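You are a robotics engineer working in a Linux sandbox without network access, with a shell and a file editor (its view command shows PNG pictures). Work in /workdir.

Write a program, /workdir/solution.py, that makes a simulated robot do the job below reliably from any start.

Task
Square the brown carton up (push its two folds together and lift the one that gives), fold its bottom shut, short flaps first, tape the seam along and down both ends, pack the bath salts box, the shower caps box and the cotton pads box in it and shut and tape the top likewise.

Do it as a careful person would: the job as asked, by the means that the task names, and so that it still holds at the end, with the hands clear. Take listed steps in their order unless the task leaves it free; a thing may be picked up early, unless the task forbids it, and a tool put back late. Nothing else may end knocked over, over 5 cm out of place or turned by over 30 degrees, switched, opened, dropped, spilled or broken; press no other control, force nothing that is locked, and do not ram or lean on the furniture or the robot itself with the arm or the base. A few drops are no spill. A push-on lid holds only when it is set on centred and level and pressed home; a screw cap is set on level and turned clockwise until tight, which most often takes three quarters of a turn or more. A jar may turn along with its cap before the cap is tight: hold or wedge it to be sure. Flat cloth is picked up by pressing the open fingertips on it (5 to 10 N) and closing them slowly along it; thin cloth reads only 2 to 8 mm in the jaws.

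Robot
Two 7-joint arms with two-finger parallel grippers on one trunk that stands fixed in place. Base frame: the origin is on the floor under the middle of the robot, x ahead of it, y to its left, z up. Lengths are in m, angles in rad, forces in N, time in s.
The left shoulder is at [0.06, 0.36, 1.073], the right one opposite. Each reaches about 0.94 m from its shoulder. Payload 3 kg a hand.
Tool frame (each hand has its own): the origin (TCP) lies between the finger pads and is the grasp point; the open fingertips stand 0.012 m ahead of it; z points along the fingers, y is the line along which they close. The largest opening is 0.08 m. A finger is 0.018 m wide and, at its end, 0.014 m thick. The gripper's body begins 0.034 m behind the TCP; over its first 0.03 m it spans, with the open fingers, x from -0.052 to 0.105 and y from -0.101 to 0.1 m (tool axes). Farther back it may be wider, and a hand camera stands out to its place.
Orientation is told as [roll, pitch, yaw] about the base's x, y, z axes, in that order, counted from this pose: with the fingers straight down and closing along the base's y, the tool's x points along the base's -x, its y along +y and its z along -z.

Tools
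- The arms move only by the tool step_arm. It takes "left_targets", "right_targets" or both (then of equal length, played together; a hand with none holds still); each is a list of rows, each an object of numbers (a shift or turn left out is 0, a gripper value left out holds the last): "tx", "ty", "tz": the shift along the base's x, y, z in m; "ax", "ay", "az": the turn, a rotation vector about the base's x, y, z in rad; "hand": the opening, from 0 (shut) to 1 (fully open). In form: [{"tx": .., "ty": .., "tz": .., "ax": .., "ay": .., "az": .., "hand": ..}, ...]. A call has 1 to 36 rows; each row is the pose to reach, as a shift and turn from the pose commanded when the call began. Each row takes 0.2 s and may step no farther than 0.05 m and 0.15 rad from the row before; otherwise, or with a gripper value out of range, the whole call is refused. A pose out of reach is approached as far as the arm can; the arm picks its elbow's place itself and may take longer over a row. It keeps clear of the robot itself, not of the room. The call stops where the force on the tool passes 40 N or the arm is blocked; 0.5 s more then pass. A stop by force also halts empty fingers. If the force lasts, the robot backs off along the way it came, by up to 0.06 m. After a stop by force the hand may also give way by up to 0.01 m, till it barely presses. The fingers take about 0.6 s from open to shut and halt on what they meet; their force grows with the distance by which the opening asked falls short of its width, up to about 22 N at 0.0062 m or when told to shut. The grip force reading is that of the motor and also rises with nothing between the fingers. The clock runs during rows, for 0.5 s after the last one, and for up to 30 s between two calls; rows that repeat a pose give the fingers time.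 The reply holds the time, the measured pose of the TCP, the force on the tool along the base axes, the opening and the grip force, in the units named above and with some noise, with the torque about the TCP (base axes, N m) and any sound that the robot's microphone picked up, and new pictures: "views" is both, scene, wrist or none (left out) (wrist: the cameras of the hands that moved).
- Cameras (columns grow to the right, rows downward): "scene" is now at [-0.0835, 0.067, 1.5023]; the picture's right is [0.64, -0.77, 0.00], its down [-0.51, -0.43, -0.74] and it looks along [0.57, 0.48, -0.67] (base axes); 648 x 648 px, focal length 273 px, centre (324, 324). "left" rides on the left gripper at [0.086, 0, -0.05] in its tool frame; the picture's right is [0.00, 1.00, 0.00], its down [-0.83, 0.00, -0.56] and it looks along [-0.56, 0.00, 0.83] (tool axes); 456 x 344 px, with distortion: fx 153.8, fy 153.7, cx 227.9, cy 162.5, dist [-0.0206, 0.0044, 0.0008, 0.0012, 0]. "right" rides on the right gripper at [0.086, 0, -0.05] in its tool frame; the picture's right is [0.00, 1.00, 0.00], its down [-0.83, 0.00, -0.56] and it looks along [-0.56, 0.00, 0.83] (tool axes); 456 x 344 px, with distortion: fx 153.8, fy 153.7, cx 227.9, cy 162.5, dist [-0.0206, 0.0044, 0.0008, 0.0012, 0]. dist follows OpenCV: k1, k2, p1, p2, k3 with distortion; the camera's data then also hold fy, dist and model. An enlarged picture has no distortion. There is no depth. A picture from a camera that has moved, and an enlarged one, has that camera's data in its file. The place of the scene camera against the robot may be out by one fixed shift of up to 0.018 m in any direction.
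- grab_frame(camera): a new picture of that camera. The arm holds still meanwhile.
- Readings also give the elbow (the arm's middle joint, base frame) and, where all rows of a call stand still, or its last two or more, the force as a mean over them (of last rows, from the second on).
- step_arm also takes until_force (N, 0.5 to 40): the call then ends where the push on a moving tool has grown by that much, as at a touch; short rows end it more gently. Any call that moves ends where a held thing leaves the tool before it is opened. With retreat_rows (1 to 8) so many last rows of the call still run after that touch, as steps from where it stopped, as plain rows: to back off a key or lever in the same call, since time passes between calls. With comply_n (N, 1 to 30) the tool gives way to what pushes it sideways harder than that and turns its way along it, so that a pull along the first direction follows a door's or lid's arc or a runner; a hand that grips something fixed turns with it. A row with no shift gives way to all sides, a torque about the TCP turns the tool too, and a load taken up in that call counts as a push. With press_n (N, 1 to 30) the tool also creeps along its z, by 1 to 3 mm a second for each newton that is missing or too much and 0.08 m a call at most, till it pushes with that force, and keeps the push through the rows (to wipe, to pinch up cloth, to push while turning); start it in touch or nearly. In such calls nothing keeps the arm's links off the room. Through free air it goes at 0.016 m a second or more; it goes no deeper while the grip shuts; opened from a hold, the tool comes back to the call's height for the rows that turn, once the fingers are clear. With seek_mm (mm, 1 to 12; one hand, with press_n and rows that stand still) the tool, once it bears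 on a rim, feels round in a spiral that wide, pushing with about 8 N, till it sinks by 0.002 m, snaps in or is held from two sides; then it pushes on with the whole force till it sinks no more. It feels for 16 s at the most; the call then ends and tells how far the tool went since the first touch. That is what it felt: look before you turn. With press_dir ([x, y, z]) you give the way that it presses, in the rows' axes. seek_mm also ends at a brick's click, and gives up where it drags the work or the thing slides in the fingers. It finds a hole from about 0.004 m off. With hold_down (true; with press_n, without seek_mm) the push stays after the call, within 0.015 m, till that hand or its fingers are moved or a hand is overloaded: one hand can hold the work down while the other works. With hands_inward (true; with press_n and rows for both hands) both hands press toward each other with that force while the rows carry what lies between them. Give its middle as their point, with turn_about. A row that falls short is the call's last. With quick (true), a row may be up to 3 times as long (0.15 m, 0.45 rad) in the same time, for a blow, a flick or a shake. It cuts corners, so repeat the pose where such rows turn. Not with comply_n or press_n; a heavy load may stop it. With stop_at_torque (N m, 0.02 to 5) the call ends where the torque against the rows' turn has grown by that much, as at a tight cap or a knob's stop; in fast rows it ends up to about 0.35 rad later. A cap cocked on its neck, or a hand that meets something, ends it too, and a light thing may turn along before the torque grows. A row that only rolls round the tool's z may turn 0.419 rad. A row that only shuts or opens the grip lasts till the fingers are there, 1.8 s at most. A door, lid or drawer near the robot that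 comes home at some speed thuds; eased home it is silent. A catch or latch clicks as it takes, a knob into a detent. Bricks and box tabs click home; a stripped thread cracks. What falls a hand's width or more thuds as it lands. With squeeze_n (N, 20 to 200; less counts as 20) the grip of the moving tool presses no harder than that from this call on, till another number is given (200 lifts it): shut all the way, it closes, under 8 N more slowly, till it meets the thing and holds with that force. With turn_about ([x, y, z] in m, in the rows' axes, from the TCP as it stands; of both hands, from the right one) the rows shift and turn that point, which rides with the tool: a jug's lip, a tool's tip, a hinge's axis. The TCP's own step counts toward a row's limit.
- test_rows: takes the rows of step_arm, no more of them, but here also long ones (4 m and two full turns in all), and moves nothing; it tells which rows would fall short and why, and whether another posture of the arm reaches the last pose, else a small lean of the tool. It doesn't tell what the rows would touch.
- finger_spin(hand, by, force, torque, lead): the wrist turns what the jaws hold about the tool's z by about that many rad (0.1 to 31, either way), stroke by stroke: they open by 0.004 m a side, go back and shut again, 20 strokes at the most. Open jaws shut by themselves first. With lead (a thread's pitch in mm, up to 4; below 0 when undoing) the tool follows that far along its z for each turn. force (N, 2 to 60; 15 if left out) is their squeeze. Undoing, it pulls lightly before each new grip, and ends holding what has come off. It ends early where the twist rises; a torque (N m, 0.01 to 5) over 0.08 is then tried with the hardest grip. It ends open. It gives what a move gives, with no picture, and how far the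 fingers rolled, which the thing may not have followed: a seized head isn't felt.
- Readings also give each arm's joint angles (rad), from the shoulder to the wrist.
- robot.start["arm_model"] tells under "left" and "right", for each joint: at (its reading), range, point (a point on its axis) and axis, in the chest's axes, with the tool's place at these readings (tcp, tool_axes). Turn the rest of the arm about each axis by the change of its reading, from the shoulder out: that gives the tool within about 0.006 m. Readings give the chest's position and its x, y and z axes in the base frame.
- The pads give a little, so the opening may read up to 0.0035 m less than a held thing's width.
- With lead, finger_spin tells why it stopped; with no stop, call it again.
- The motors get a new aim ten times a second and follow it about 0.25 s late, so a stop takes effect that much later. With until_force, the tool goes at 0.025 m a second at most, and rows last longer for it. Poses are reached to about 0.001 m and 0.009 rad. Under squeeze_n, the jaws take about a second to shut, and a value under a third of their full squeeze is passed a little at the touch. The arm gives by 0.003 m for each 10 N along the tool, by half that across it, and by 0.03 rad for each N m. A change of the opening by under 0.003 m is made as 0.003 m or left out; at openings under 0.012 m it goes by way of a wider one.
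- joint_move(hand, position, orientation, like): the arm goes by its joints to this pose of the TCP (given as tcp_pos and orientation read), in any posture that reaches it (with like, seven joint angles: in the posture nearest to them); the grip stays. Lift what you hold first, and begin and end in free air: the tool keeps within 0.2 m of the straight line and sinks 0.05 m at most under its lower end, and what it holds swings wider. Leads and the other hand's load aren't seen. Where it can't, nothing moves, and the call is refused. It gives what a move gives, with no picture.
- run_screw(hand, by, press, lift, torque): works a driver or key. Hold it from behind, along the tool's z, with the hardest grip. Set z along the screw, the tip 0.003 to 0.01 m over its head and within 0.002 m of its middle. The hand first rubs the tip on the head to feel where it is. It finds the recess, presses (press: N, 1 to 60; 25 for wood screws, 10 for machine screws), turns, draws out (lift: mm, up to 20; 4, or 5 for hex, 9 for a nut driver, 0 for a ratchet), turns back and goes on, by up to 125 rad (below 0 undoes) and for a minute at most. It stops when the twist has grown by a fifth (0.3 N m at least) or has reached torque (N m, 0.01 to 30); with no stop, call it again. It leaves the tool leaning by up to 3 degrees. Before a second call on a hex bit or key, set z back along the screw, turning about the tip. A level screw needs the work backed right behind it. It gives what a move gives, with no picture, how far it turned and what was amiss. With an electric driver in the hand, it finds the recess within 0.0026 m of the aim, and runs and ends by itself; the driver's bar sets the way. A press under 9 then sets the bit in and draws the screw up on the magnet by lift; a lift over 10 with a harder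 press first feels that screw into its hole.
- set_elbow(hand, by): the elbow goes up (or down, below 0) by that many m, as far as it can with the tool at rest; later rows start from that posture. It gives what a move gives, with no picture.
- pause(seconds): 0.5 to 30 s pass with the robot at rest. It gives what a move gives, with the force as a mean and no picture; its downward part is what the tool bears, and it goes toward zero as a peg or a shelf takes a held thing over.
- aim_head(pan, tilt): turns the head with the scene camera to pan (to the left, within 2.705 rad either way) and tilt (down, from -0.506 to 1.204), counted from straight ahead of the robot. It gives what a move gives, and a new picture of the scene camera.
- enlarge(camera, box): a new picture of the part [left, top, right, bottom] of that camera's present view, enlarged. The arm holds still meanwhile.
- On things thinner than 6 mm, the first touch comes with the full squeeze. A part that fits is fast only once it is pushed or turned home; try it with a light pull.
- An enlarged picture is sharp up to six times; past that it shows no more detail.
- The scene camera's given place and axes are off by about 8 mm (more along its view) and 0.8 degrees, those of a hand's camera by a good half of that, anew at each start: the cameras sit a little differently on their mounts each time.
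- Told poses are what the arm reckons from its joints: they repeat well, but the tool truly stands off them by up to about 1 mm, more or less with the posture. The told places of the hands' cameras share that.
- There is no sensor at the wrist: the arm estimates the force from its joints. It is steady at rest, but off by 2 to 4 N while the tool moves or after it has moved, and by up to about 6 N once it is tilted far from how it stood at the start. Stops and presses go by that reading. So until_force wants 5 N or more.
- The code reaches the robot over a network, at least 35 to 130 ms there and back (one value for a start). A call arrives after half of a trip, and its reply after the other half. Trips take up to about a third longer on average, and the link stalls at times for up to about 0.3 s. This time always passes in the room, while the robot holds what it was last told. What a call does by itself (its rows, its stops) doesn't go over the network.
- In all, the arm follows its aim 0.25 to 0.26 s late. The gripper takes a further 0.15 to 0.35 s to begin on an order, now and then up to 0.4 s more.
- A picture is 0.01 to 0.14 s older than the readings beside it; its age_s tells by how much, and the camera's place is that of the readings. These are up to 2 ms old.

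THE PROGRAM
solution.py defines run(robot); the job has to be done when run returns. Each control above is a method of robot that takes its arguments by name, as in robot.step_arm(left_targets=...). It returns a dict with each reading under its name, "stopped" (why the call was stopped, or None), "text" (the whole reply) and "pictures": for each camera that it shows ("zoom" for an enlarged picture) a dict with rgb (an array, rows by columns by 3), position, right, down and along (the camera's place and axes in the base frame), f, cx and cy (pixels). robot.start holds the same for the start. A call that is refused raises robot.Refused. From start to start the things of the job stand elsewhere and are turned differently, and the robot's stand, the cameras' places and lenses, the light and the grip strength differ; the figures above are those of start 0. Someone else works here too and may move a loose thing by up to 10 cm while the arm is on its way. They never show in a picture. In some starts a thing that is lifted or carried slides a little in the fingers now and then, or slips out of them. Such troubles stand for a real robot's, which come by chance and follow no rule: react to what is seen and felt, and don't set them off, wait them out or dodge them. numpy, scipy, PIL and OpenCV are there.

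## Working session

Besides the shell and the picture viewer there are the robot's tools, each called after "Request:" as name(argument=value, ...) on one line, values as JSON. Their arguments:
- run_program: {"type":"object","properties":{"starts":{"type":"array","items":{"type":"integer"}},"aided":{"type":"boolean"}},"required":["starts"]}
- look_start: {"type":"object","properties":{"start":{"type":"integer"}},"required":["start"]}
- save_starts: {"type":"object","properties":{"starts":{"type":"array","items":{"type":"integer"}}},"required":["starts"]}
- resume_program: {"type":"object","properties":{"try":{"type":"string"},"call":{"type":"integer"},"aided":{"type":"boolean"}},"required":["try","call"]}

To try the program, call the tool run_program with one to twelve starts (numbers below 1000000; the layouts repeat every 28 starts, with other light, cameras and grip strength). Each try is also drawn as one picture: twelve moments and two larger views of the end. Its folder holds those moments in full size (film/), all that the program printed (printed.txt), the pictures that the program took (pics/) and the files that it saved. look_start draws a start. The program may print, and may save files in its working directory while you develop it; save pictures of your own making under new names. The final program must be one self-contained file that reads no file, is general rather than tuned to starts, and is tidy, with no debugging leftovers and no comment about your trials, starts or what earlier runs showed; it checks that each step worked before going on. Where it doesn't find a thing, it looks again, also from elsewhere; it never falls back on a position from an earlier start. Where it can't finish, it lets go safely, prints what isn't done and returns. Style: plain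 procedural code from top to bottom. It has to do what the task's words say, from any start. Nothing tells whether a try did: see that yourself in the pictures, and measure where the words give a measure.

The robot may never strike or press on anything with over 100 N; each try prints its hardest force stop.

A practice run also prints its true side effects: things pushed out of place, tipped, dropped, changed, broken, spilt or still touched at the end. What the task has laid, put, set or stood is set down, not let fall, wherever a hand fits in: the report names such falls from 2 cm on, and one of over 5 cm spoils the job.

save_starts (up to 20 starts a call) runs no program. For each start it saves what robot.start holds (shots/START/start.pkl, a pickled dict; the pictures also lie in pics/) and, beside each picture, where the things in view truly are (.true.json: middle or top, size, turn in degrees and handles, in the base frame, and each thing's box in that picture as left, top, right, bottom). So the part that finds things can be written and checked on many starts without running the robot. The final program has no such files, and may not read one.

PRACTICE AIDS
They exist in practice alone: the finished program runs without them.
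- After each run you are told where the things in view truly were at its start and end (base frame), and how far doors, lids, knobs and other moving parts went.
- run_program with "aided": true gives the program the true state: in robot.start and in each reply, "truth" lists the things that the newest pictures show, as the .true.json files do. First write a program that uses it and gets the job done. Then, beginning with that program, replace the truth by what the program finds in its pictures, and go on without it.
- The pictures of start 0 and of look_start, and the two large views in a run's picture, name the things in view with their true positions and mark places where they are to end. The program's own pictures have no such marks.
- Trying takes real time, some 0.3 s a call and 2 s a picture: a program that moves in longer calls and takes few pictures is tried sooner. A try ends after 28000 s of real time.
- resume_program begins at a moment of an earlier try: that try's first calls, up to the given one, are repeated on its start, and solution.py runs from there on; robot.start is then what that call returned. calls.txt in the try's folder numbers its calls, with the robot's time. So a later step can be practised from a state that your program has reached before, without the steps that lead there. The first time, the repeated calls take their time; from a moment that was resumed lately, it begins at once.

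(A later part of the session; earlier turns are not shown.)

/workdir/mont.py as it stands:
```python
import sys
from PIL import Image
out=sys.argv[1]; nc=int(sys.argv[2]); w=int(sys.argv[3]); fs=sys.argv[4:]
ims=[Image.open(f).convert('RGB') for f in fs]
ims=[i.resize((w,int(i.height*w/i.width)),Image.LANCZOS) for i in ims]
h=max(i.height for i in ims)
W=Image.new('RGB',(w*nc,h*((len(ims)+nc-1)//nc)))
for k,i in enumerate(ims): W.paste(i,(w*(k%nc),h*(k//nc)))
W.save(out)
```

View /workdir/pics/m.png

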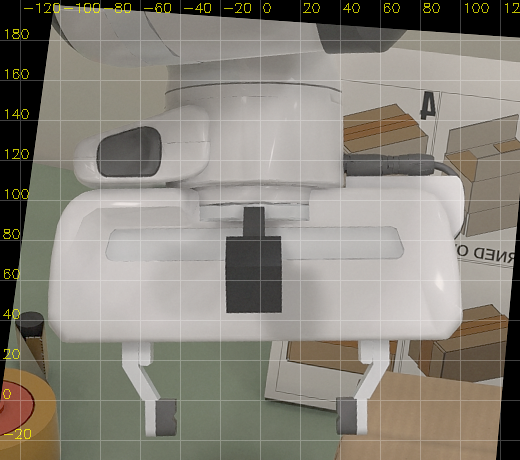

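```bash
cd /workdir && ls && cat lib1.py
```

```text
exp_overfold.py
kin.py
last.sh
lib0.py
lib1.py
mont.py
pics
rect.py
runs
shots
solution.py
start0
survey.py
import numpy as np, json
from scipy.spatial.transform import Rotation as Rot
from PIL import Image
np.set_printoptions(precision=3,suppress=True,linewidth=200)
R0=np.diag([-1.,1.,-1.])
S={'cmd':{},'n':0,'T':{}}
X,Y,Z=np.eye(3)
D=np.radians
def print(*a):
    with open('log.txt','a') as f: f.write(' '.join(str(x) for x in a)+'\n')
def V(*a): return np.array(a,float)
def rpy2R(o): return Rot.from_euler('xyz',o).as_matrix()@R0
def R2rpy(R): return Rot.from_matrix(R@R0).as_euler('xyz')
def rv(v): return Rot.from_rotvec(v).as_matrix()
def lg(R): return Rot.from_matrix(R).as_rotvec()
def unit(v): v=np.array(v,float); return v/np.linalg.norm(v)
def H(p=(0,0,0),R=np.eye(3)):
    T=np.eye(4); T[:3,:3]=R; T[:3,3]=p; return T
def inv(T): return H(-T[:3,:3].T@T[:3,3],T[:3,:3].T)
def ap(T,p): return np.asarray(p,float)@T[:3,:3].T+T[:3,3]
def tool(p,z,x):
    z=unit(z); y=unit(np.cross(z,x)); return H(p,np.c_[np.cross(y,z),y,z])
def about(p,w): R=rv(w); return H(np.array(p)-R@p,R)
def pose(h):
    r=S['r']; return H(r[h+'_tcp_pos'], rpy2R(r[h+'_orientation']))
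def force(h): return np.array(S['r'][h+'_force'])
def begin(robot):
    S['robot']=robot; S['r']=robot.start
    if 'left_tcp_pos' not in robot.start: call('pause',seconds=0.5)
    for h in ('left','right'): S['cmd'][h]=pose(h)
    for t in robot.start.get('truth',[]): S['T'][t['name'].replace('brown carton ','')]=t
def call(name,**kw):
    r=getattr(S['robot'],name)(**kw); S['n']+=1
    if 'left_tcp_pos' in r: S['r']=r
    for t in r.get('truth',[]): S['T'][t['name'].replace('brown carton ','')]=dict(t,n=S['n'])
    known=('time_s','left_','right_','chest','head pan','left joints allow','right joints allow','stops so far')
    extra=[l for l in r['text'].split('\n') if l and not l.startswith(known) and 'it has an f' not in l and l!='taken']
    if extra: print('   [%d %s]'%(S['n'],name),' / '.join(extra).split('; the commanded pose')[0].replace('the force on the tool ','').replace(' (the readings are from after the stop)','')[:300]+''.join(' || '+e for e in extra[1:]))
    return r
def lerp(A,B,t): return H(A[:3,3]+(B[:3,3]-A[:3,3])*t, rv(lg(B[:3,:3]@A[:3,:3].T)*t)@A[:3,:3])
def gap(A,B): return np.linalg.norm(A[:3,3]-B[:3,3]), np.linalg.norm(lg(B[:3,:3]@A[:3,:3].T))
def go(left=None,right=None,lh=None,rh=None,step=0.04,astep=0.13,hold=0,**kw):
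    P={h:([p] if isinstance(p,np.ndarray) else list(p)) for h,p in (('left',left),('right',right)) if p is not None}
    G={'left':lh,'right':rh}
    m=max([len(p) for p in P.values()]+[1])
    for h in G:
        if G[h] is not None and h not in P: P[h]=[S['cmd'][h]]
    for h in P: P[h]=[S['cmd'][h]]+P[h]+[P[h][-1]]*(m-len(P[h])+hold)
    W={h:[] for h in P}
    for i in range(m+hold):
        g=np.array([gap(P[h][i],P[h][i+1]) for h in P]).max(0)
        n=max(1,int(np.ceil(max(g[0]/step,g[1]/astep)-1e-6)))
        for h in P: W[h]+=[lerp(P[h][i],P[h][i+1],(k+1)/n) for k in range(n)]
    N=len(next(iter(W.values())))
    for a in range(0,N,36):
        args={}
        for h in W:
            C=S['cmd'][h]; rows=[]
            for T in W[h][a:a+36]:
                row=dict(zip(['tx','ty','tz','ax','ay','az'],map(float,np.r_[T[:3,3]-C[:3,3],lg(T[:3,:3]@C[:3,:3].T)])))
                if G[h] is not None: row['hand']=float(G[h])
                rows.append(row)
            args[h+'_targets']=rows
        r=call('step_arm',**args,**kw)
        for h in W:
            S['cmd'][h]=W[h][a:a+36][-1]; g=gap(S['cmd'][h],pose(h))
            if r['stopped'] or 'commanded pose' in r['text'] or 'press_n' in kw or 'comply_n' in kw: S['cmd'][h]=pose(h)
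            elif g[0]>0.02 or g[1]>0.08: print('   OFF',h,np.array(g))
        if r['stopped']: break
    return r
def jmove(h,T,like=None):
    kw={} if like is None else {'like':[float(x) for x in like]}
    r=call('joint_move',hand=h,position=[float(x) for x in T[:3,3]],orientation=[float(x) for x in R2rpy(T[:3,:3])],**kw)
    S['cmd'][h]=T if not r['stopped'] else pose(h)
    return r
def proj(P,x):
    d=np.array(x)-P['position']; return P['cx']+P['f']*d@P['right']/(d@P['along']),P['cy']+P['f']*d@P['down']/(d@P['along'])
def snap(x,s=60):
    if 'scene' not in S: S['scene']=call('grab_frame',camera='scene')['pictures']['scene']
    u,v=proj(S['scene'],x); u=np.clip(u,s,648-s); v=np.clip(v,s,648-s)
    return call('enlarge',camera='scene',box=[float(u-s),float(v-s),float(u+s),float(v+s)])['pictures']['zoom']
def lookpose(cam,target,up):
    a=unit(np.array(target,float)-cam)
    right=unit(np.cross(a,up)); down=np.cross(a,right)
    Ct=np.array([[0,1,0],[-0.8272,0,-0.5618],[-0.5618,0,0.8272]]).T
    R=Rot.from_matrix(np.c_[right,down,a]@Ct.T).as_matrix()
    return H(np.array(cam)-R@np.array([0.086,0,-0.05]),R)
def mm(p): return '('+','.join('%d'%round(1000*x) for x in p)+')'
def st(tag='',F=np.eye(4)):
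    T=S['T']; c=T.get('brown carton',{})
    def a(n): t=T.get(n); return '-' if t is None else '%d'%t['now']+('' if t.get('n')==S['n'] else '?')
    ang='w%.1f'%T.get('left wall',{}).get('now',-1)+' b:'+','.join(a(n+' bottom flap') for n in ('left','right','front','back'))+' t:'+','.join(a(n+' top flap') for n in ('left','right','front','back'))
    hs=' '.join('%s%s f%s o%d'%(h[0].upper(),mm(ap(inv(F),pose(h)[:3,3])),mm(force(h)@F[:3,:3]/1000),1000*S['r'][h+'_opening']) for h in ('left','right'))
    print('%d %s C%s y%d t%d | %s | %s'%(S['n'],tag,mm(ap(inv(F),c.get('centre',[0,0,0]))),c.get('yaw',0),c.get('tilt',0),ang,hs))
def down(p,yaw=0): return H(p,rv(Z*yaw)@R0)
def relocate(h,name,to,yaw2=0):
    t=S['T'][name]; a=(D(t['yaw'])+np.pi/2)%np.pi-np.pi/2; p=V(*t['centre']); p[2]=t['foot_top_z'][1]-0.012
    g={'left':'lh','right':'rh'}[h]
    go(**{h:[down(p+Z*0.1,a),down(p,a)],g:1}); go(**{g:0},squeeze_n=20)
    q=V(to[0],to[1],p[2]+0.001)
    go(**{h:[down(p+Z*0.1,a),down(q+Z*0.1,yaw2),down(q+Z*.01,yaw2),down(q,yaw2)]}); go(**{g:1}); go(**{h:down(q+Z*0.15,yaw2)})
def cframe():
    c=S['T']['brown carton']; return H([c['centre'][0],c['centre'][1],c['foot_top_z'][0]],rv(Z*D(c['yaw'])))
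def finish():
    pass
def gst(tag=''):
    g=S['T']['red tape gun']; r=S['r']
    print(S['n'],tag,'gun',g['centre'],g['yaw'],g['tilt'],g.get('handles'),'' if g.get('n')==S['n'] else '?','f',r['right_force'],'tq',r['right_wrist_torque'],'o',r['right_opening'],r['right_finger_force'])
```

```bash
cd /workdir && sed -n '/def run/,$p' exp_overfold.py && cat kin.py && cat rect.py && cat last.sh && cat survey.py && ls tries* runs* 2>/dev/null | head -40
```

```text
def run(robot):
    begin(robot)
    F=H([0.659,-0.011,0.732],rv(Z*D(-91)))
    mid=ap(F,[0.0,0,0.05])
    def tip(p,lean,x,c=(0.009,0,0.012)):
        z=V(np.sin(D(lean)),0,-np.cos(D(lean)))
        return F@tool(V(*p),z,x)@H(-V(*c))
    cr=(-0.009,0,0.012)
    go(tip([-0.3,0,0.2],0,X),tip([0.1,0,0.03],0,X,cr),step=0.03); snap(mid,80)
    go(None,tip([0.1,0,0.04],0,X,cr)); st('',F); F[:2,3]=cframe()[:2,3]
    go(tip([-0.115,0,0.02],0,X),[tip([0.255,0,0.04],0,X,cr),tip([0.255,0,0.02],0,X,cr)],step=0.03); st('down',F)
    zl=zr=0.0025
    go([tip([-0.115,0,zl],0,X),tip([-0.105,0,zl],0,X)],[tip([0.255,0,zr],0,X,cr),tip([0.245,0,zr],0,X,cr)],step=0.006); st('in',F)
    go(tip([-0.092,0,zl],0,X),tip([0.232,0,zr+0.003],0,X,cr),step=0.003,hold=2); st('load',F)
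    def rp(a,pre,dn,lean,cz): return tip([0.105+0.14*np.cos(D(a))-pre/1000,0,0.003+0.14*np.sin(D(a))-dn/1000],-lean,X,(-0.009,0,cz/1000))
    def lp(pre,ll): return tip([-0.105+pre/1000,0,zl+0.018*np.sin(D(ll))],ll,X)
    for a,pre,dn,lean,cz,ll in ((6,13,0,0,7,0),(12,11,0,0,7,0),(20,7,0,5,7,0),(30,3,0,25,4,5),(35,2,0,35,-15,10),(40,2,0,35,-36,15),(60,3,0,20,-37,35),(78,3,8,8,-37,50)):
        go(lp(pre,ll),rp(a,pre,dn,lean,cz),step=0.008,hold=1); st('a%d'%a,F)
        if a in (40,78): snap(mid,80)
    go(lp(-30,50),rp(95,3,10,-10,-37),step=0.008,hold=1); st('95',F); snap(mid,80)
    go(tip([-0.35,0,0.2],20,X)); st('leftout',F)
    def arc(a): return rp(a,np.interp(a,[95,110],[3,0]),np.interp(a,[95,110,130],[10,5,2]),np.interp(a,[30,60,95,150],[35,20,-10,-60]),-37)
    go(None,[arc(a) for a in range(95,131,5)],hold=1); st('at130',F); snap(mid,80)
    go(None,[arc(a) for a in range(130,151,5)],hold=1); st('at150',F); snap(mid,80)
    go(None,[H([0,0,0.1])@arc(150)],step=0.01,hold=1); st('rel',F);snap(mid,80)
    call('pause',seconds=10); st('wait',F)
import numpy as np, pickle
from scipy.spatial.transform import Rotation as Rot
M=pickle.load(open('/workdir/shots/14/start.pkl','rb'))['arm_model']
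def skew(a): return np.array([[0,-a[2],a[1]],[a[2],0,-a[0]],[-a[1],a[0],0]])
def fk(h,q):
    m=M[h]; R=np.eye(3); t=np.array([0,0,1.073]); P=[];A=[]
    for i in range(7):
        a=np.array(m['axis'][i]); a/=np.linalg.norm(a); p=np.array(m['point'][i]); P.append(R@p+t); A.append(R@a)
        K=skew(a); d=q[i]-m['at'][i]; Ri=np.eye(3)+np.sin(d)*K+(1-np.cos(d))*K@K
        t=t+R@(p-Ri@p); R=R@Ri
    T=np.eye(4); T[:3,:3]=R@np.array(m['tool_axes']).T; T[:3,3]=R@m['tcp']+t
    return T,np.array(P),np.array(A)
if __name__=='__main__':
    np.set_printoptions(precision=4,suppress=True,linewidth=200)
    for h in ('left','right'):
        T,P,A=fk(h,np.zeros(7)); print(T[:3]); print(np.c_[P,A])
import numpy as np, json, cv2
def load(f):
    P=json.load(open(f+'.json')); P={k:(np.array(v) if isinstance(v,list) else v) for k,v in P.items()}; P['rgb']=cv2.imread(f+'.png')[:,:,::-1].copy(); return P
def project(P,x):
    d=np.asarray(x)-P['position']; z=d@P['along']; a=d@P['right']/z; b=d@P['down']/z
    if 'dist' in P:
        k1,k2,p1,p2,k3=P['dist']; r=a*a+b*b; s=1+k1*r+k2*r*r+k3*r**3
        a,b=a*s+2*p1*a*b+p2*(r+2*a*a),b*s+p1*(r+2*b*b)+2*p2*a*b
    return np.stack([P['cx']+P['f']*a,P['cy']+P.get('fy',P['f'])*b],-1)
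def rectify(P,o,ex,ey,xr,yr,res=0.00025,grid=0.02):
    xs=np.arange(xr[0],xr[1],res); ys=np.arange(yr[1],yr[0],-res)
    pts=np.array(o)+xs[None,:,None]*np.array(ex)+ys[:,None,None]*np.array(ey)
    uv=project(P,pts).astype(np.float32)-0.5
    im=cv2.remap(P['rgb'],uv[...,0],uv[...,1],cv2.INTER_CUBIC)
    im=(255*(im/255.)**0.6).astype(np.uint8)
    if grid:
        ov=im.copy()
        for x in np.arange(np.ceil(xr[0]/grid),xr[1]/grid)*grid:
            c=int((x-xr[0])/res); cv2.line(ov,(c,0),(c,im.shape[0]),(255,255,255),1); cv2.putText(im,'%d'%round(x*1000),(c+2,12),0,0.45,(255,255,0),1)
        for y in np.arange(np.ceil(yr[0]/grid),yr[1]/grid)*grid:
            c=int((yr[1]-y)/res); cv2.line(ov,(0,c),(im.shape[1],c),(255,255,255),1); cv2.putText(im,'%d'%round(y*1000),(2,c-2),0,0.45,(255,255,0),1)
        im=cv2.addWeighted(im,0.75,ov,0.25,0)
    return im
def save(f,im): cv2.imwrite(f,im[:,:,::-1])
#!/bin/bash
# usage: last.sh [cols] [width] [pattern]
d=$(ls -d runs/* | tail -1); echo $d; cat $d/log.txt | cut -c1-${CUT:-260}; tail -5 $d/printed.txt
python3 mont.py pics/m.png ${1:-4} ${2:-400} $(ls $d/pics/*.png | grep -v 000_ | grep -E "${3:-zoom}")
import json,pickle,numpy as np
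from PIL import Image
for s in range(28):
    d=pickle.load(open(f'shots/{s}/start.pkl','rb'))
    T={}
    for c in ['scene','left','right']:
        for t in json.load(open(f'shots/{s}/pics/000_{c}.true.json'))['things']: T[t['name']]=t
    print(s,'head',d['head pan, tilt'],'L',d['left_tcp_pos'],'R',d['right_tcp_pos'])
    print('    ', ' | '.join(f"{n.replace('brown ','').replace(' box','')} {t.get('centre',t.get('top'))} {t['size']} {t['yaw']:.0f}".replace(', ',',').replace('0.','.') for n,t in T.items() if 'size' in t))
ims=[Image.open(f'shots/{s}/pics/000_scene.png').crop((100,180,620,460)).resize((468,252)) for s in range(28)]
W=Image.new('RGB',(468*4,252*7))
for i,im in enumerate(ims): W.paste(im,(468*(i%4),252*(i//4)))
W.save('pics/all.png')
runs:
003_start3
004_start14
005_start14
006_start14
007_start14
008_start14
009_start14
010_start14
011_start14
012_start14
013_start14
014_start14
015_start14
016_start14
```

View /workdir/start0/pics/000_scene.png

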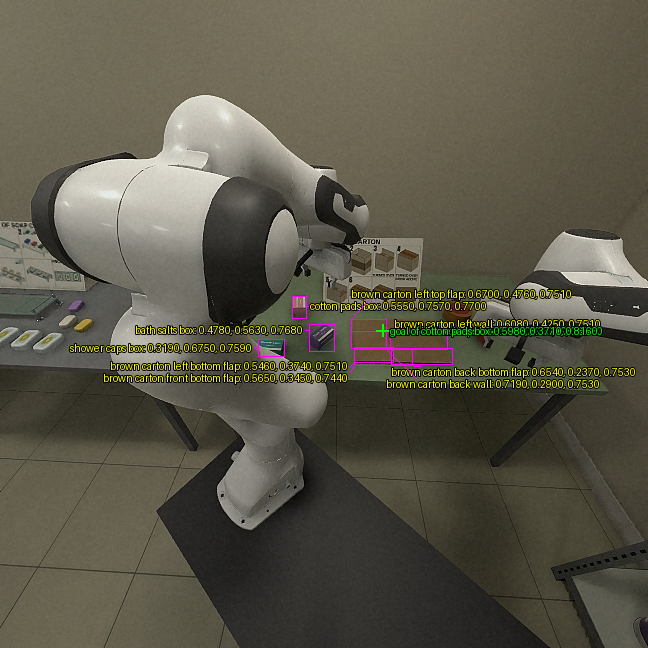

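View /workdir/pics/all.png

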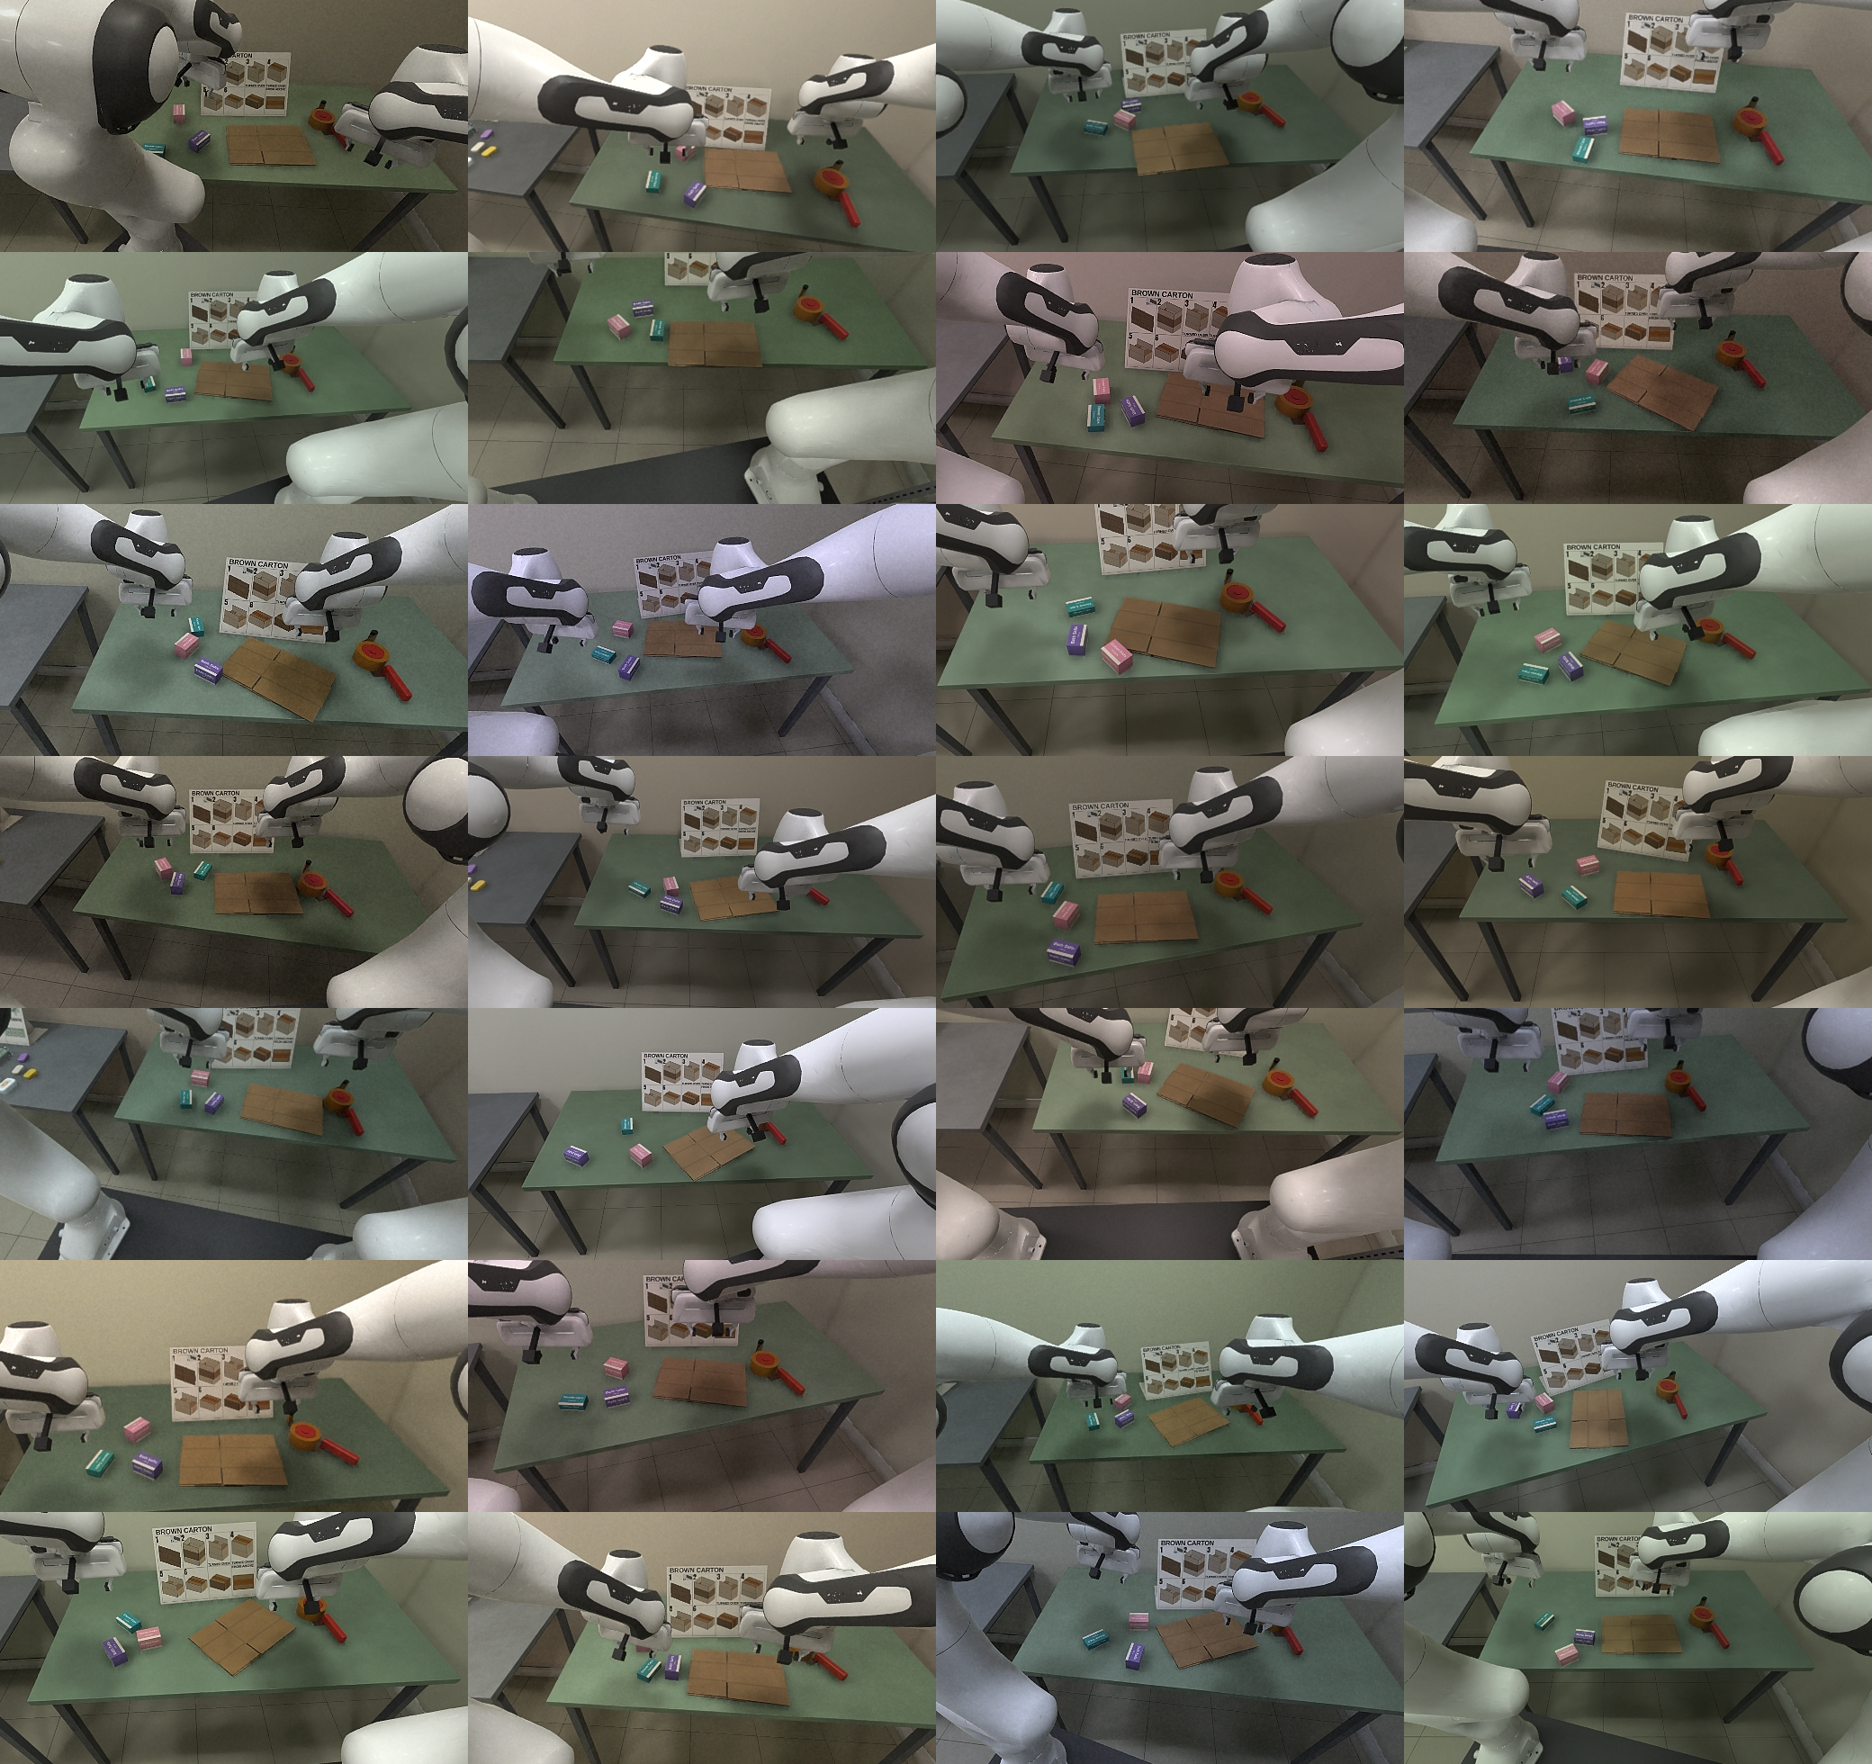

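```bash
cd /workdir && ls -lt pics | head -40; python3 survey.py | cut -c1-520
```

```text
total 6572
-rw-r--r-- 1 agent agent  313488 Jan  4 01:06 m.png
-rw-r--r-- 1 agent agent 1915924 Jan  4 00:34 m2.png
-rw-r--r-- 1 agent agent 4494424 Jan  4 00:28 all.png
0 head [0.693, 0.733] L [0.4193, 0.5267, 1.0734] R [0.5139, 0.0241, 1.0375]
     carton [.63,.398,.744] [.21,.096,.004] -51 | bath salts [.478,.563,.768] [.085,.05,.05] 1 | carton inside [.598,.371,.816] [.198,.128] -51 | shower caps [.319,.675,.759] [.09,.052,.032] -53 | cotton pads [.555,.757,.77] [.08,.054,.054] 44
1 head [0.058, 0.648] L [0.4081, 0.0408, 1.0766] R [0.5384, -0.44, 1.0207]
     bath salts [.505,-.058,.764] [.085,.05,.05] -35 | carton inside [.631,-.212,.812] [.198,.128] -94 | shower caps [.567,.11,.755] [.09,.052,.032] 177 | cotton pads [.749,-.025,.766] [.08,.054,.054] -42 | red tape gun [.549,-.617,.768] [.307,.125,.058] -11
2 head [-0.211, 0.763] L [0.6649, 0.0198, 0.9768] R [0.5266, -0.395, 0.9777]
     carton [.577,-.24,.738] [.21,.096,.004] -95 | bath salts [.841,-.176,.761] [.085,.05,.05] -87 | carton inside [.536,-.237,.81] [.198,.128] -95 | shower caps [.742,-.002,.752] [.09,.052,.032] 63 | cotton pads [.752,-.13,.763] [.08,.054,.054] 44
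3 head [0.096, 0.82] L [0.5757, 0.2391, 1.051] R [0.6239, -0.2306, 1.0844]
     carton [.627,-.075,.749] [.21,.096,.004] -92 | bath salts [.613,.128,.773] [.085,.05,.05] 106 | carton inside [.585,-.074,.821] [.198,.128] -92 | shower caps [.505,.155,.764] [.09,.052,.032] -8 | cotton pads [.668,.26,.775] [.08,.054,.054] 45 | red tape gun [.656,-.463,.777] [.307,.125,.058] 8 | leaflet [.992,-.16,.88] [.42,.193,.265] -92
4 head [-0.3, 0.757] L [0.4074, 0.0501, 1.0475] R [0.4323, -0.3684, 1.0089]
     bath salts [.608,-.108,.757] [.085,.05,.05] -98 | carton inside [.637,-.318,.806] [.198,.128] -115 | shower caps [.728,-.003,.748] [.09,.052,.032] 4 | cotton pads [.849,-.218,.759] [.08,.054,.054] 169
5 head [-0.197, 0.965] L [0.6528, 0.1203, 1.0553] R [0.4457, -0.33, 1.0236]
     carton [.583,-.253,.741] [.21,.096,.004] -103 | bath salts [.8,-.073,.764] [.085,.05,.05] -89 | carton inside [.542,-.243,.812] [.198,.128] -103 | shower caps [.667,-.117,.755] [.09,.052,.032] 164 | cotton pads [.704,.033,.766] [.08,.054,.054] 29
6 head [0.264, 0.763] L [0.4664, 0.347, 0.976] R [0.4068, -0.0561, 1.0549]
     carton [.694,.018,.733] [.21,.096,.004] -92 | bath salts [.562,.198,.756] [.085,.05,.05] 37 | carton inside [.651,.02,.805] [.198,.128] -92 | shower caps [.512,.308,.747] [.09,.052,.032] -162 | cotton pads [.621,.326,.758] [.08,.054,.054] -157
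7 head [-0.051, 0.791] L [0.4784, 0.078, 1.0024] R [0.5789, -0.2942, 1.0429]
     bath salts [.763,.105,.77] [.085,.05,.05] -169 | carton inside [.618,-.178,.818] [.198,.128] -128 | shower caps [.54,.036,.761] [.09,.052,.032] -78 | cotton pads [.686,-.025,.772] [.08,.054,.054] -30 | red tape gun [.727,-.582,.774] [.307,.125,.058] 7 | leaflet [.951,-.151,.877] [.42,.193,.265] -96
8 head [0.051, 0.712] L [0.6083, 0.1583, 0.9958] R [0.5678, -0.2969, 0.9701]
     carton [.655,-.179,.732] [.21,.096,.004] -124 | bath salts [.598,.003,.755] [.085,.05,.05] -121 | carton inside [.62,-.155,.803] [.198,.128] -124 | shower caps [.844,.06,.746] [.09,.052,.032] -168 | cotton pads [.717,.088,.757] [.08,.054,.054] 147 | leaflet [.902,-.255,.863] [.42,.193,.265] -96 | red tape gun [.661,-.599,.759] [.307,.125,.058] 5
9 head [0.134, 0.735] L [0.3942, 0.3803, 0.9999] R [0.4807, -0.0651, 1.0119]
     bath salts [.504,.248,.757] [.085,.05,.05] -14 | carton inside [.679,.119,.805] [.198,.128] -85 | shower caps [.565,.379,.748] [.09,.052,.032] 73 | cotton pads [.725,.338,.759] [.08,.054,.054] -99 | red tape gun [.739,-.299,.761] [.307,.125,.058] 34
10 head [-0.079, 0.852] L [0.5076, 0.2359, 0.9873] R [0.561, -0.2586, 1.029]
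     carton [.609,-.102,.736] [.21,.096,.004] -110 | bath salts [.546,.114,.759] [.085,.05,.05] -6 | carton inside [.569,-.088,.808] [.198,.128] -110 | shower caps [.7,.113,.75] [.09,.052,.032] 104 | cotton pads [.467,-.004,.761] [.08,.054,.054] -143 | red tape gun [.66,-.457,.763] [.307,.125,.058] 25
11 head [-0.319, 0.7] L [0.649, 0.0391, 1.0244] R [0.4118, -0.3735, 1.0194]
     carton [.686,-.339,.746] [.21,.096,.004] -135 | bath salts [.608,-.138,.769] [.085,.05,.05] 16 | carton inside [.656,-.31,.818] [.198,.128] -135 | shower caps [.623,-.012,.76] [.09,.052,.032] 57 | cotton pads [.763,-.087,.771] [.08,.054,.054] -67
12 head [-0.079, 0.78] L [0.5848, 0.1024, 1.0361] R [0.5924, -0.3261, 1.0108]
     carton [.625,-.21,.737] [.21,.096,.004] -95 | bath salts [.671,.048,.761] [.085,.05,.05] 170 | carton inside [.583,-.206,.809] [.198,.128] -95 | shower caps [.756,-.065,.752] [.09,.052,.032] 151 | cotton pads [.77,.115,.763] [.08,.054,.054] -156 | red tape gun [.596,-.544,.765] [.307,.125,.058] 19 | leaflet [.99,-.225,.868] [.42,.193,.265] -93
13 head [0.075, 0.773] L [0.6403, 0.2749, 1.0758] R [0.4481, -0.2534, 0.9792]
     carton [.657,-.141,.743] [.21,.096,.004] -77 | bath salts [.578,.057,.766] [.085,.05,.05] -108 | carton inside [.616,-.151,.814] [.198,.128] -77 | shower caps [.668,.214,.757] [.09,.052,.032] -118 | cotton pads [.684,.069,.768] [.08,.054,.054] 17
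14 head [-0.065, 0.723] L [0.5286, 0.2807, 0.9892] R [0.5501, -0.2019, 1.0061]
     carton [.659,-.011,.733] [.21,.096,.004] -91 | bath salts [.495,.181,.756] [.085,.05,.05] -110 | carton inside [.617,-.01,.805] [.198,.128] -91 | shower caps [.786,.263,.747] [.09,.052,.032] 165 | cotton pads [.651,.192,.758] [.08,.054,.054] 157 | red tape gun [.761,-.449,.76] [.307,.125,.058] 25
15 head [-0.07, 0.731] L [0.488, 0.1732, 1.0833] R [0.5644, -0.3383, 1.0575]
     bath salts [.757,.215,.768] [.085,.05,.05] -137 | carton inside [.676,-.204,.817] [.198,.128] -100 | shower caps [.691,.049,.759] [.09,.052,.032] 39 | cotton pads [.867,-.006,.77] [.08,.054,.054] -70
16 head [0.199, 0.949] L [0.5234, 0.1538, 1.0333] R [0.5931, -0.3045, 1.0444]
     bath salts [.627,.09,.757] [.085,.05,.05] 158 | carton inside [.652,-.141,.805] [.198,.128] -97 | shower caps [.636,.223,.748] [.09,.052,.032] 13 | cotton pads [.779,.185,.759] [.08,.054,.054] -93 | red tape gun [.72,-.474,.761] [.307,.125,.058] 9
17 head [-0.297, 0.731] L [0.4452, 0.5276, 0.9832] R [0.4116, -0.3894, 1.0057]
     bath salts [.72,.155,.765] [.085,.05,.05] 47 | carton inside [.564,-.358,.814] [.198,.128] -74 | shower caps [.867,-.086,.756] [.09,.052,.032] -9 | cotton pads [.64,-.108,.767] [.08,.054,.054] 27
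18 head [-0.03, 0.981] L [0.4805, 0.0729, 0.9889] R [0.5186, -0.2955, 1.0052]
     bath salts [.544,.004,.767] [.085,.05,.05] 43 | carton inside [.632,-.216,.816] [.198,.128] -123 | shower caps [.74,.032,.758] [.09,.052,.032] 3 | cotton pads [.731,-.048,.769] [.08,.054,.054] -14 | red tape gun [.615,-.616,.771] [.307,.125,.058] 17
19 head [0.021, 0.86] L [0.5517, 0.2594, 1.0674] R [0.6466, -0.1632, 1.0719]
     bath salts [.647,.186,.764] [.085,.05,.05] 106 | carton inside [.668,-.011,.812] [.198,.128] -93 | shower caps [.738,.254,.755] [.09,.052,.032] 147 | cotton pads [.876,.204,.766] [.08,.054,.054] -23 | red tape gun [.85,-.337,.768] [.307,.125,.058] 14
20 head [-0.096, 0.562] L [0.5286, 0.2586, 1.0252] R [0.5834, -0.2675, 1.0429]
     carton [.709,-.12,.742] [.21,.096,.004] -96 | bath salts [.674,.093,.765] [.085,.05,.05] -123 | carton inside [.667,-.116,.813] [.198,.128] -96 | shower caps [.708,.252,.756] [.09,.052,.032] 159 | cotton pads [.86,.141,.767] [.08,.054,.054] 135 | red tape gun [.741,-.507,.769] [.307,.125,.058] 35
21 head [0.019, 0.805] L [0.4375, 0.2903, 1.079] R [0.5257, -0.1001, 1.088]
     bath salts [.573,.207,.774] [.085,.05,.05] -72 | carton inside [.655,-.034,.823] [.198,.128] -99 | shower caps [.554,.362,.765] [.09,.052,.032] -92 | cotton pads [.728,.231,.776] [.08,.054,.054] -113
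22 head [-0.178, 0.606] L [0.5906, 0.0074, 1.0242] R [0.4044, -0.4231, 1.0829]
     carton [.713,-.351,.744] [.21,.096,.004] -73 | bath salts [.769,-.097,.767] [.085,.05,.05] 121 | carton inside [.673,-.363,.816] [.198,.128] -73 | shower caps [.785,.062,.758] [.09,.052,.032] 11 | cotton pads [.906,-.104,.769] [.08,.054,.054] 134
23 head [-0.079, 0.689] L [0.5006, 0.2793, 0.9776] R [0.5309, -0.1337, 1.0623]
     carton [.601,-.017,.738] [.21,.096,.004] -2 | bath salts [.731,.353,.761] [.085,.05,.05] -9 | carton inside [.6,-.06,.809] [.198,.128] -2 | shower caps [.628,.212,.752] [.09,.052,.032] -74 | cotton pads [.75,.226,.763] [.08,.054,.054] 36
24 head [-0.079, 0.82] L [0.5218, 0.2166, 1.0821] R [0.4651, -0.2917, 1.03]
     carton [.614,-.174,.741] [.21,.096,.004] -54 | bath salts [.587,.235,.765] [.085,.05,.05] 30 | carton inside [.58,-.199,.813] [.198,.128] -54 | shower caps [.744,.204,.756] [.09,.052,.032] -137 | cotton pads [.637,.118,.767] [.08,.054,.054] -79 | red tape gun [.709,-.539,.769] [.307,.125,.058] 7
25 head [0.326, 0.712] L [0.4382, 0.2916, 0.9826] R [0.4796, -0.0726, 1.0437]
     carton [.647,.075,.745] [.21,.096,.004] -81 | bath salts [.603,.236,.768] [.085,.05,.05] 9 | carton inside [.606,.069,.817] [.198,.128] -81 | shower caps [.57,.32,.759] [.09,.052,.032] -11 | cotton pads [.708,.4,.77] [.08,.054,.054] 18
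26 head [0.335, 0.817] L [0.5767, 0.3554, 1.0345] R [0.5334, -0.0854, 1.0013]
     carton [.661,.062,.751] [.21,.096,.004] -51 | bath salts [.488,.233,.774] [.085,.05,.05] -175 | carton inside [.629,.035,.823] [.198,.128] -51 | shower caps [.521,.413,.765] [.09,.052,.032] 144 | cotton pads [.67,.285,.776] [.08,.054,.054] 110 | red tape gun [.855,-.273,.778] [.307,.125,.058] 20
27 head [0.257, 0.855] L [0.495, 0.4872, 1.0369] R [0.6077, 0.0165, 1.0101]
     carton [.619,.12,.733] [.21,.096,.004] -75 | bath salts [.531,.281,.756] [.085,.05,.05] 95 | carton inside [.578,.11,.805] [.198,.128] -75 | shower caps [.59,.505,.747] [.09,.052,.032] -15 | cotton pads [.418,.32,.758] [.08,.054,.054] 135 | red tape gun [.758,-.242,.76] [.307,.125,.058] 25 | leaflet [.993,.145,.864] [.42,.193,.265] -75
```

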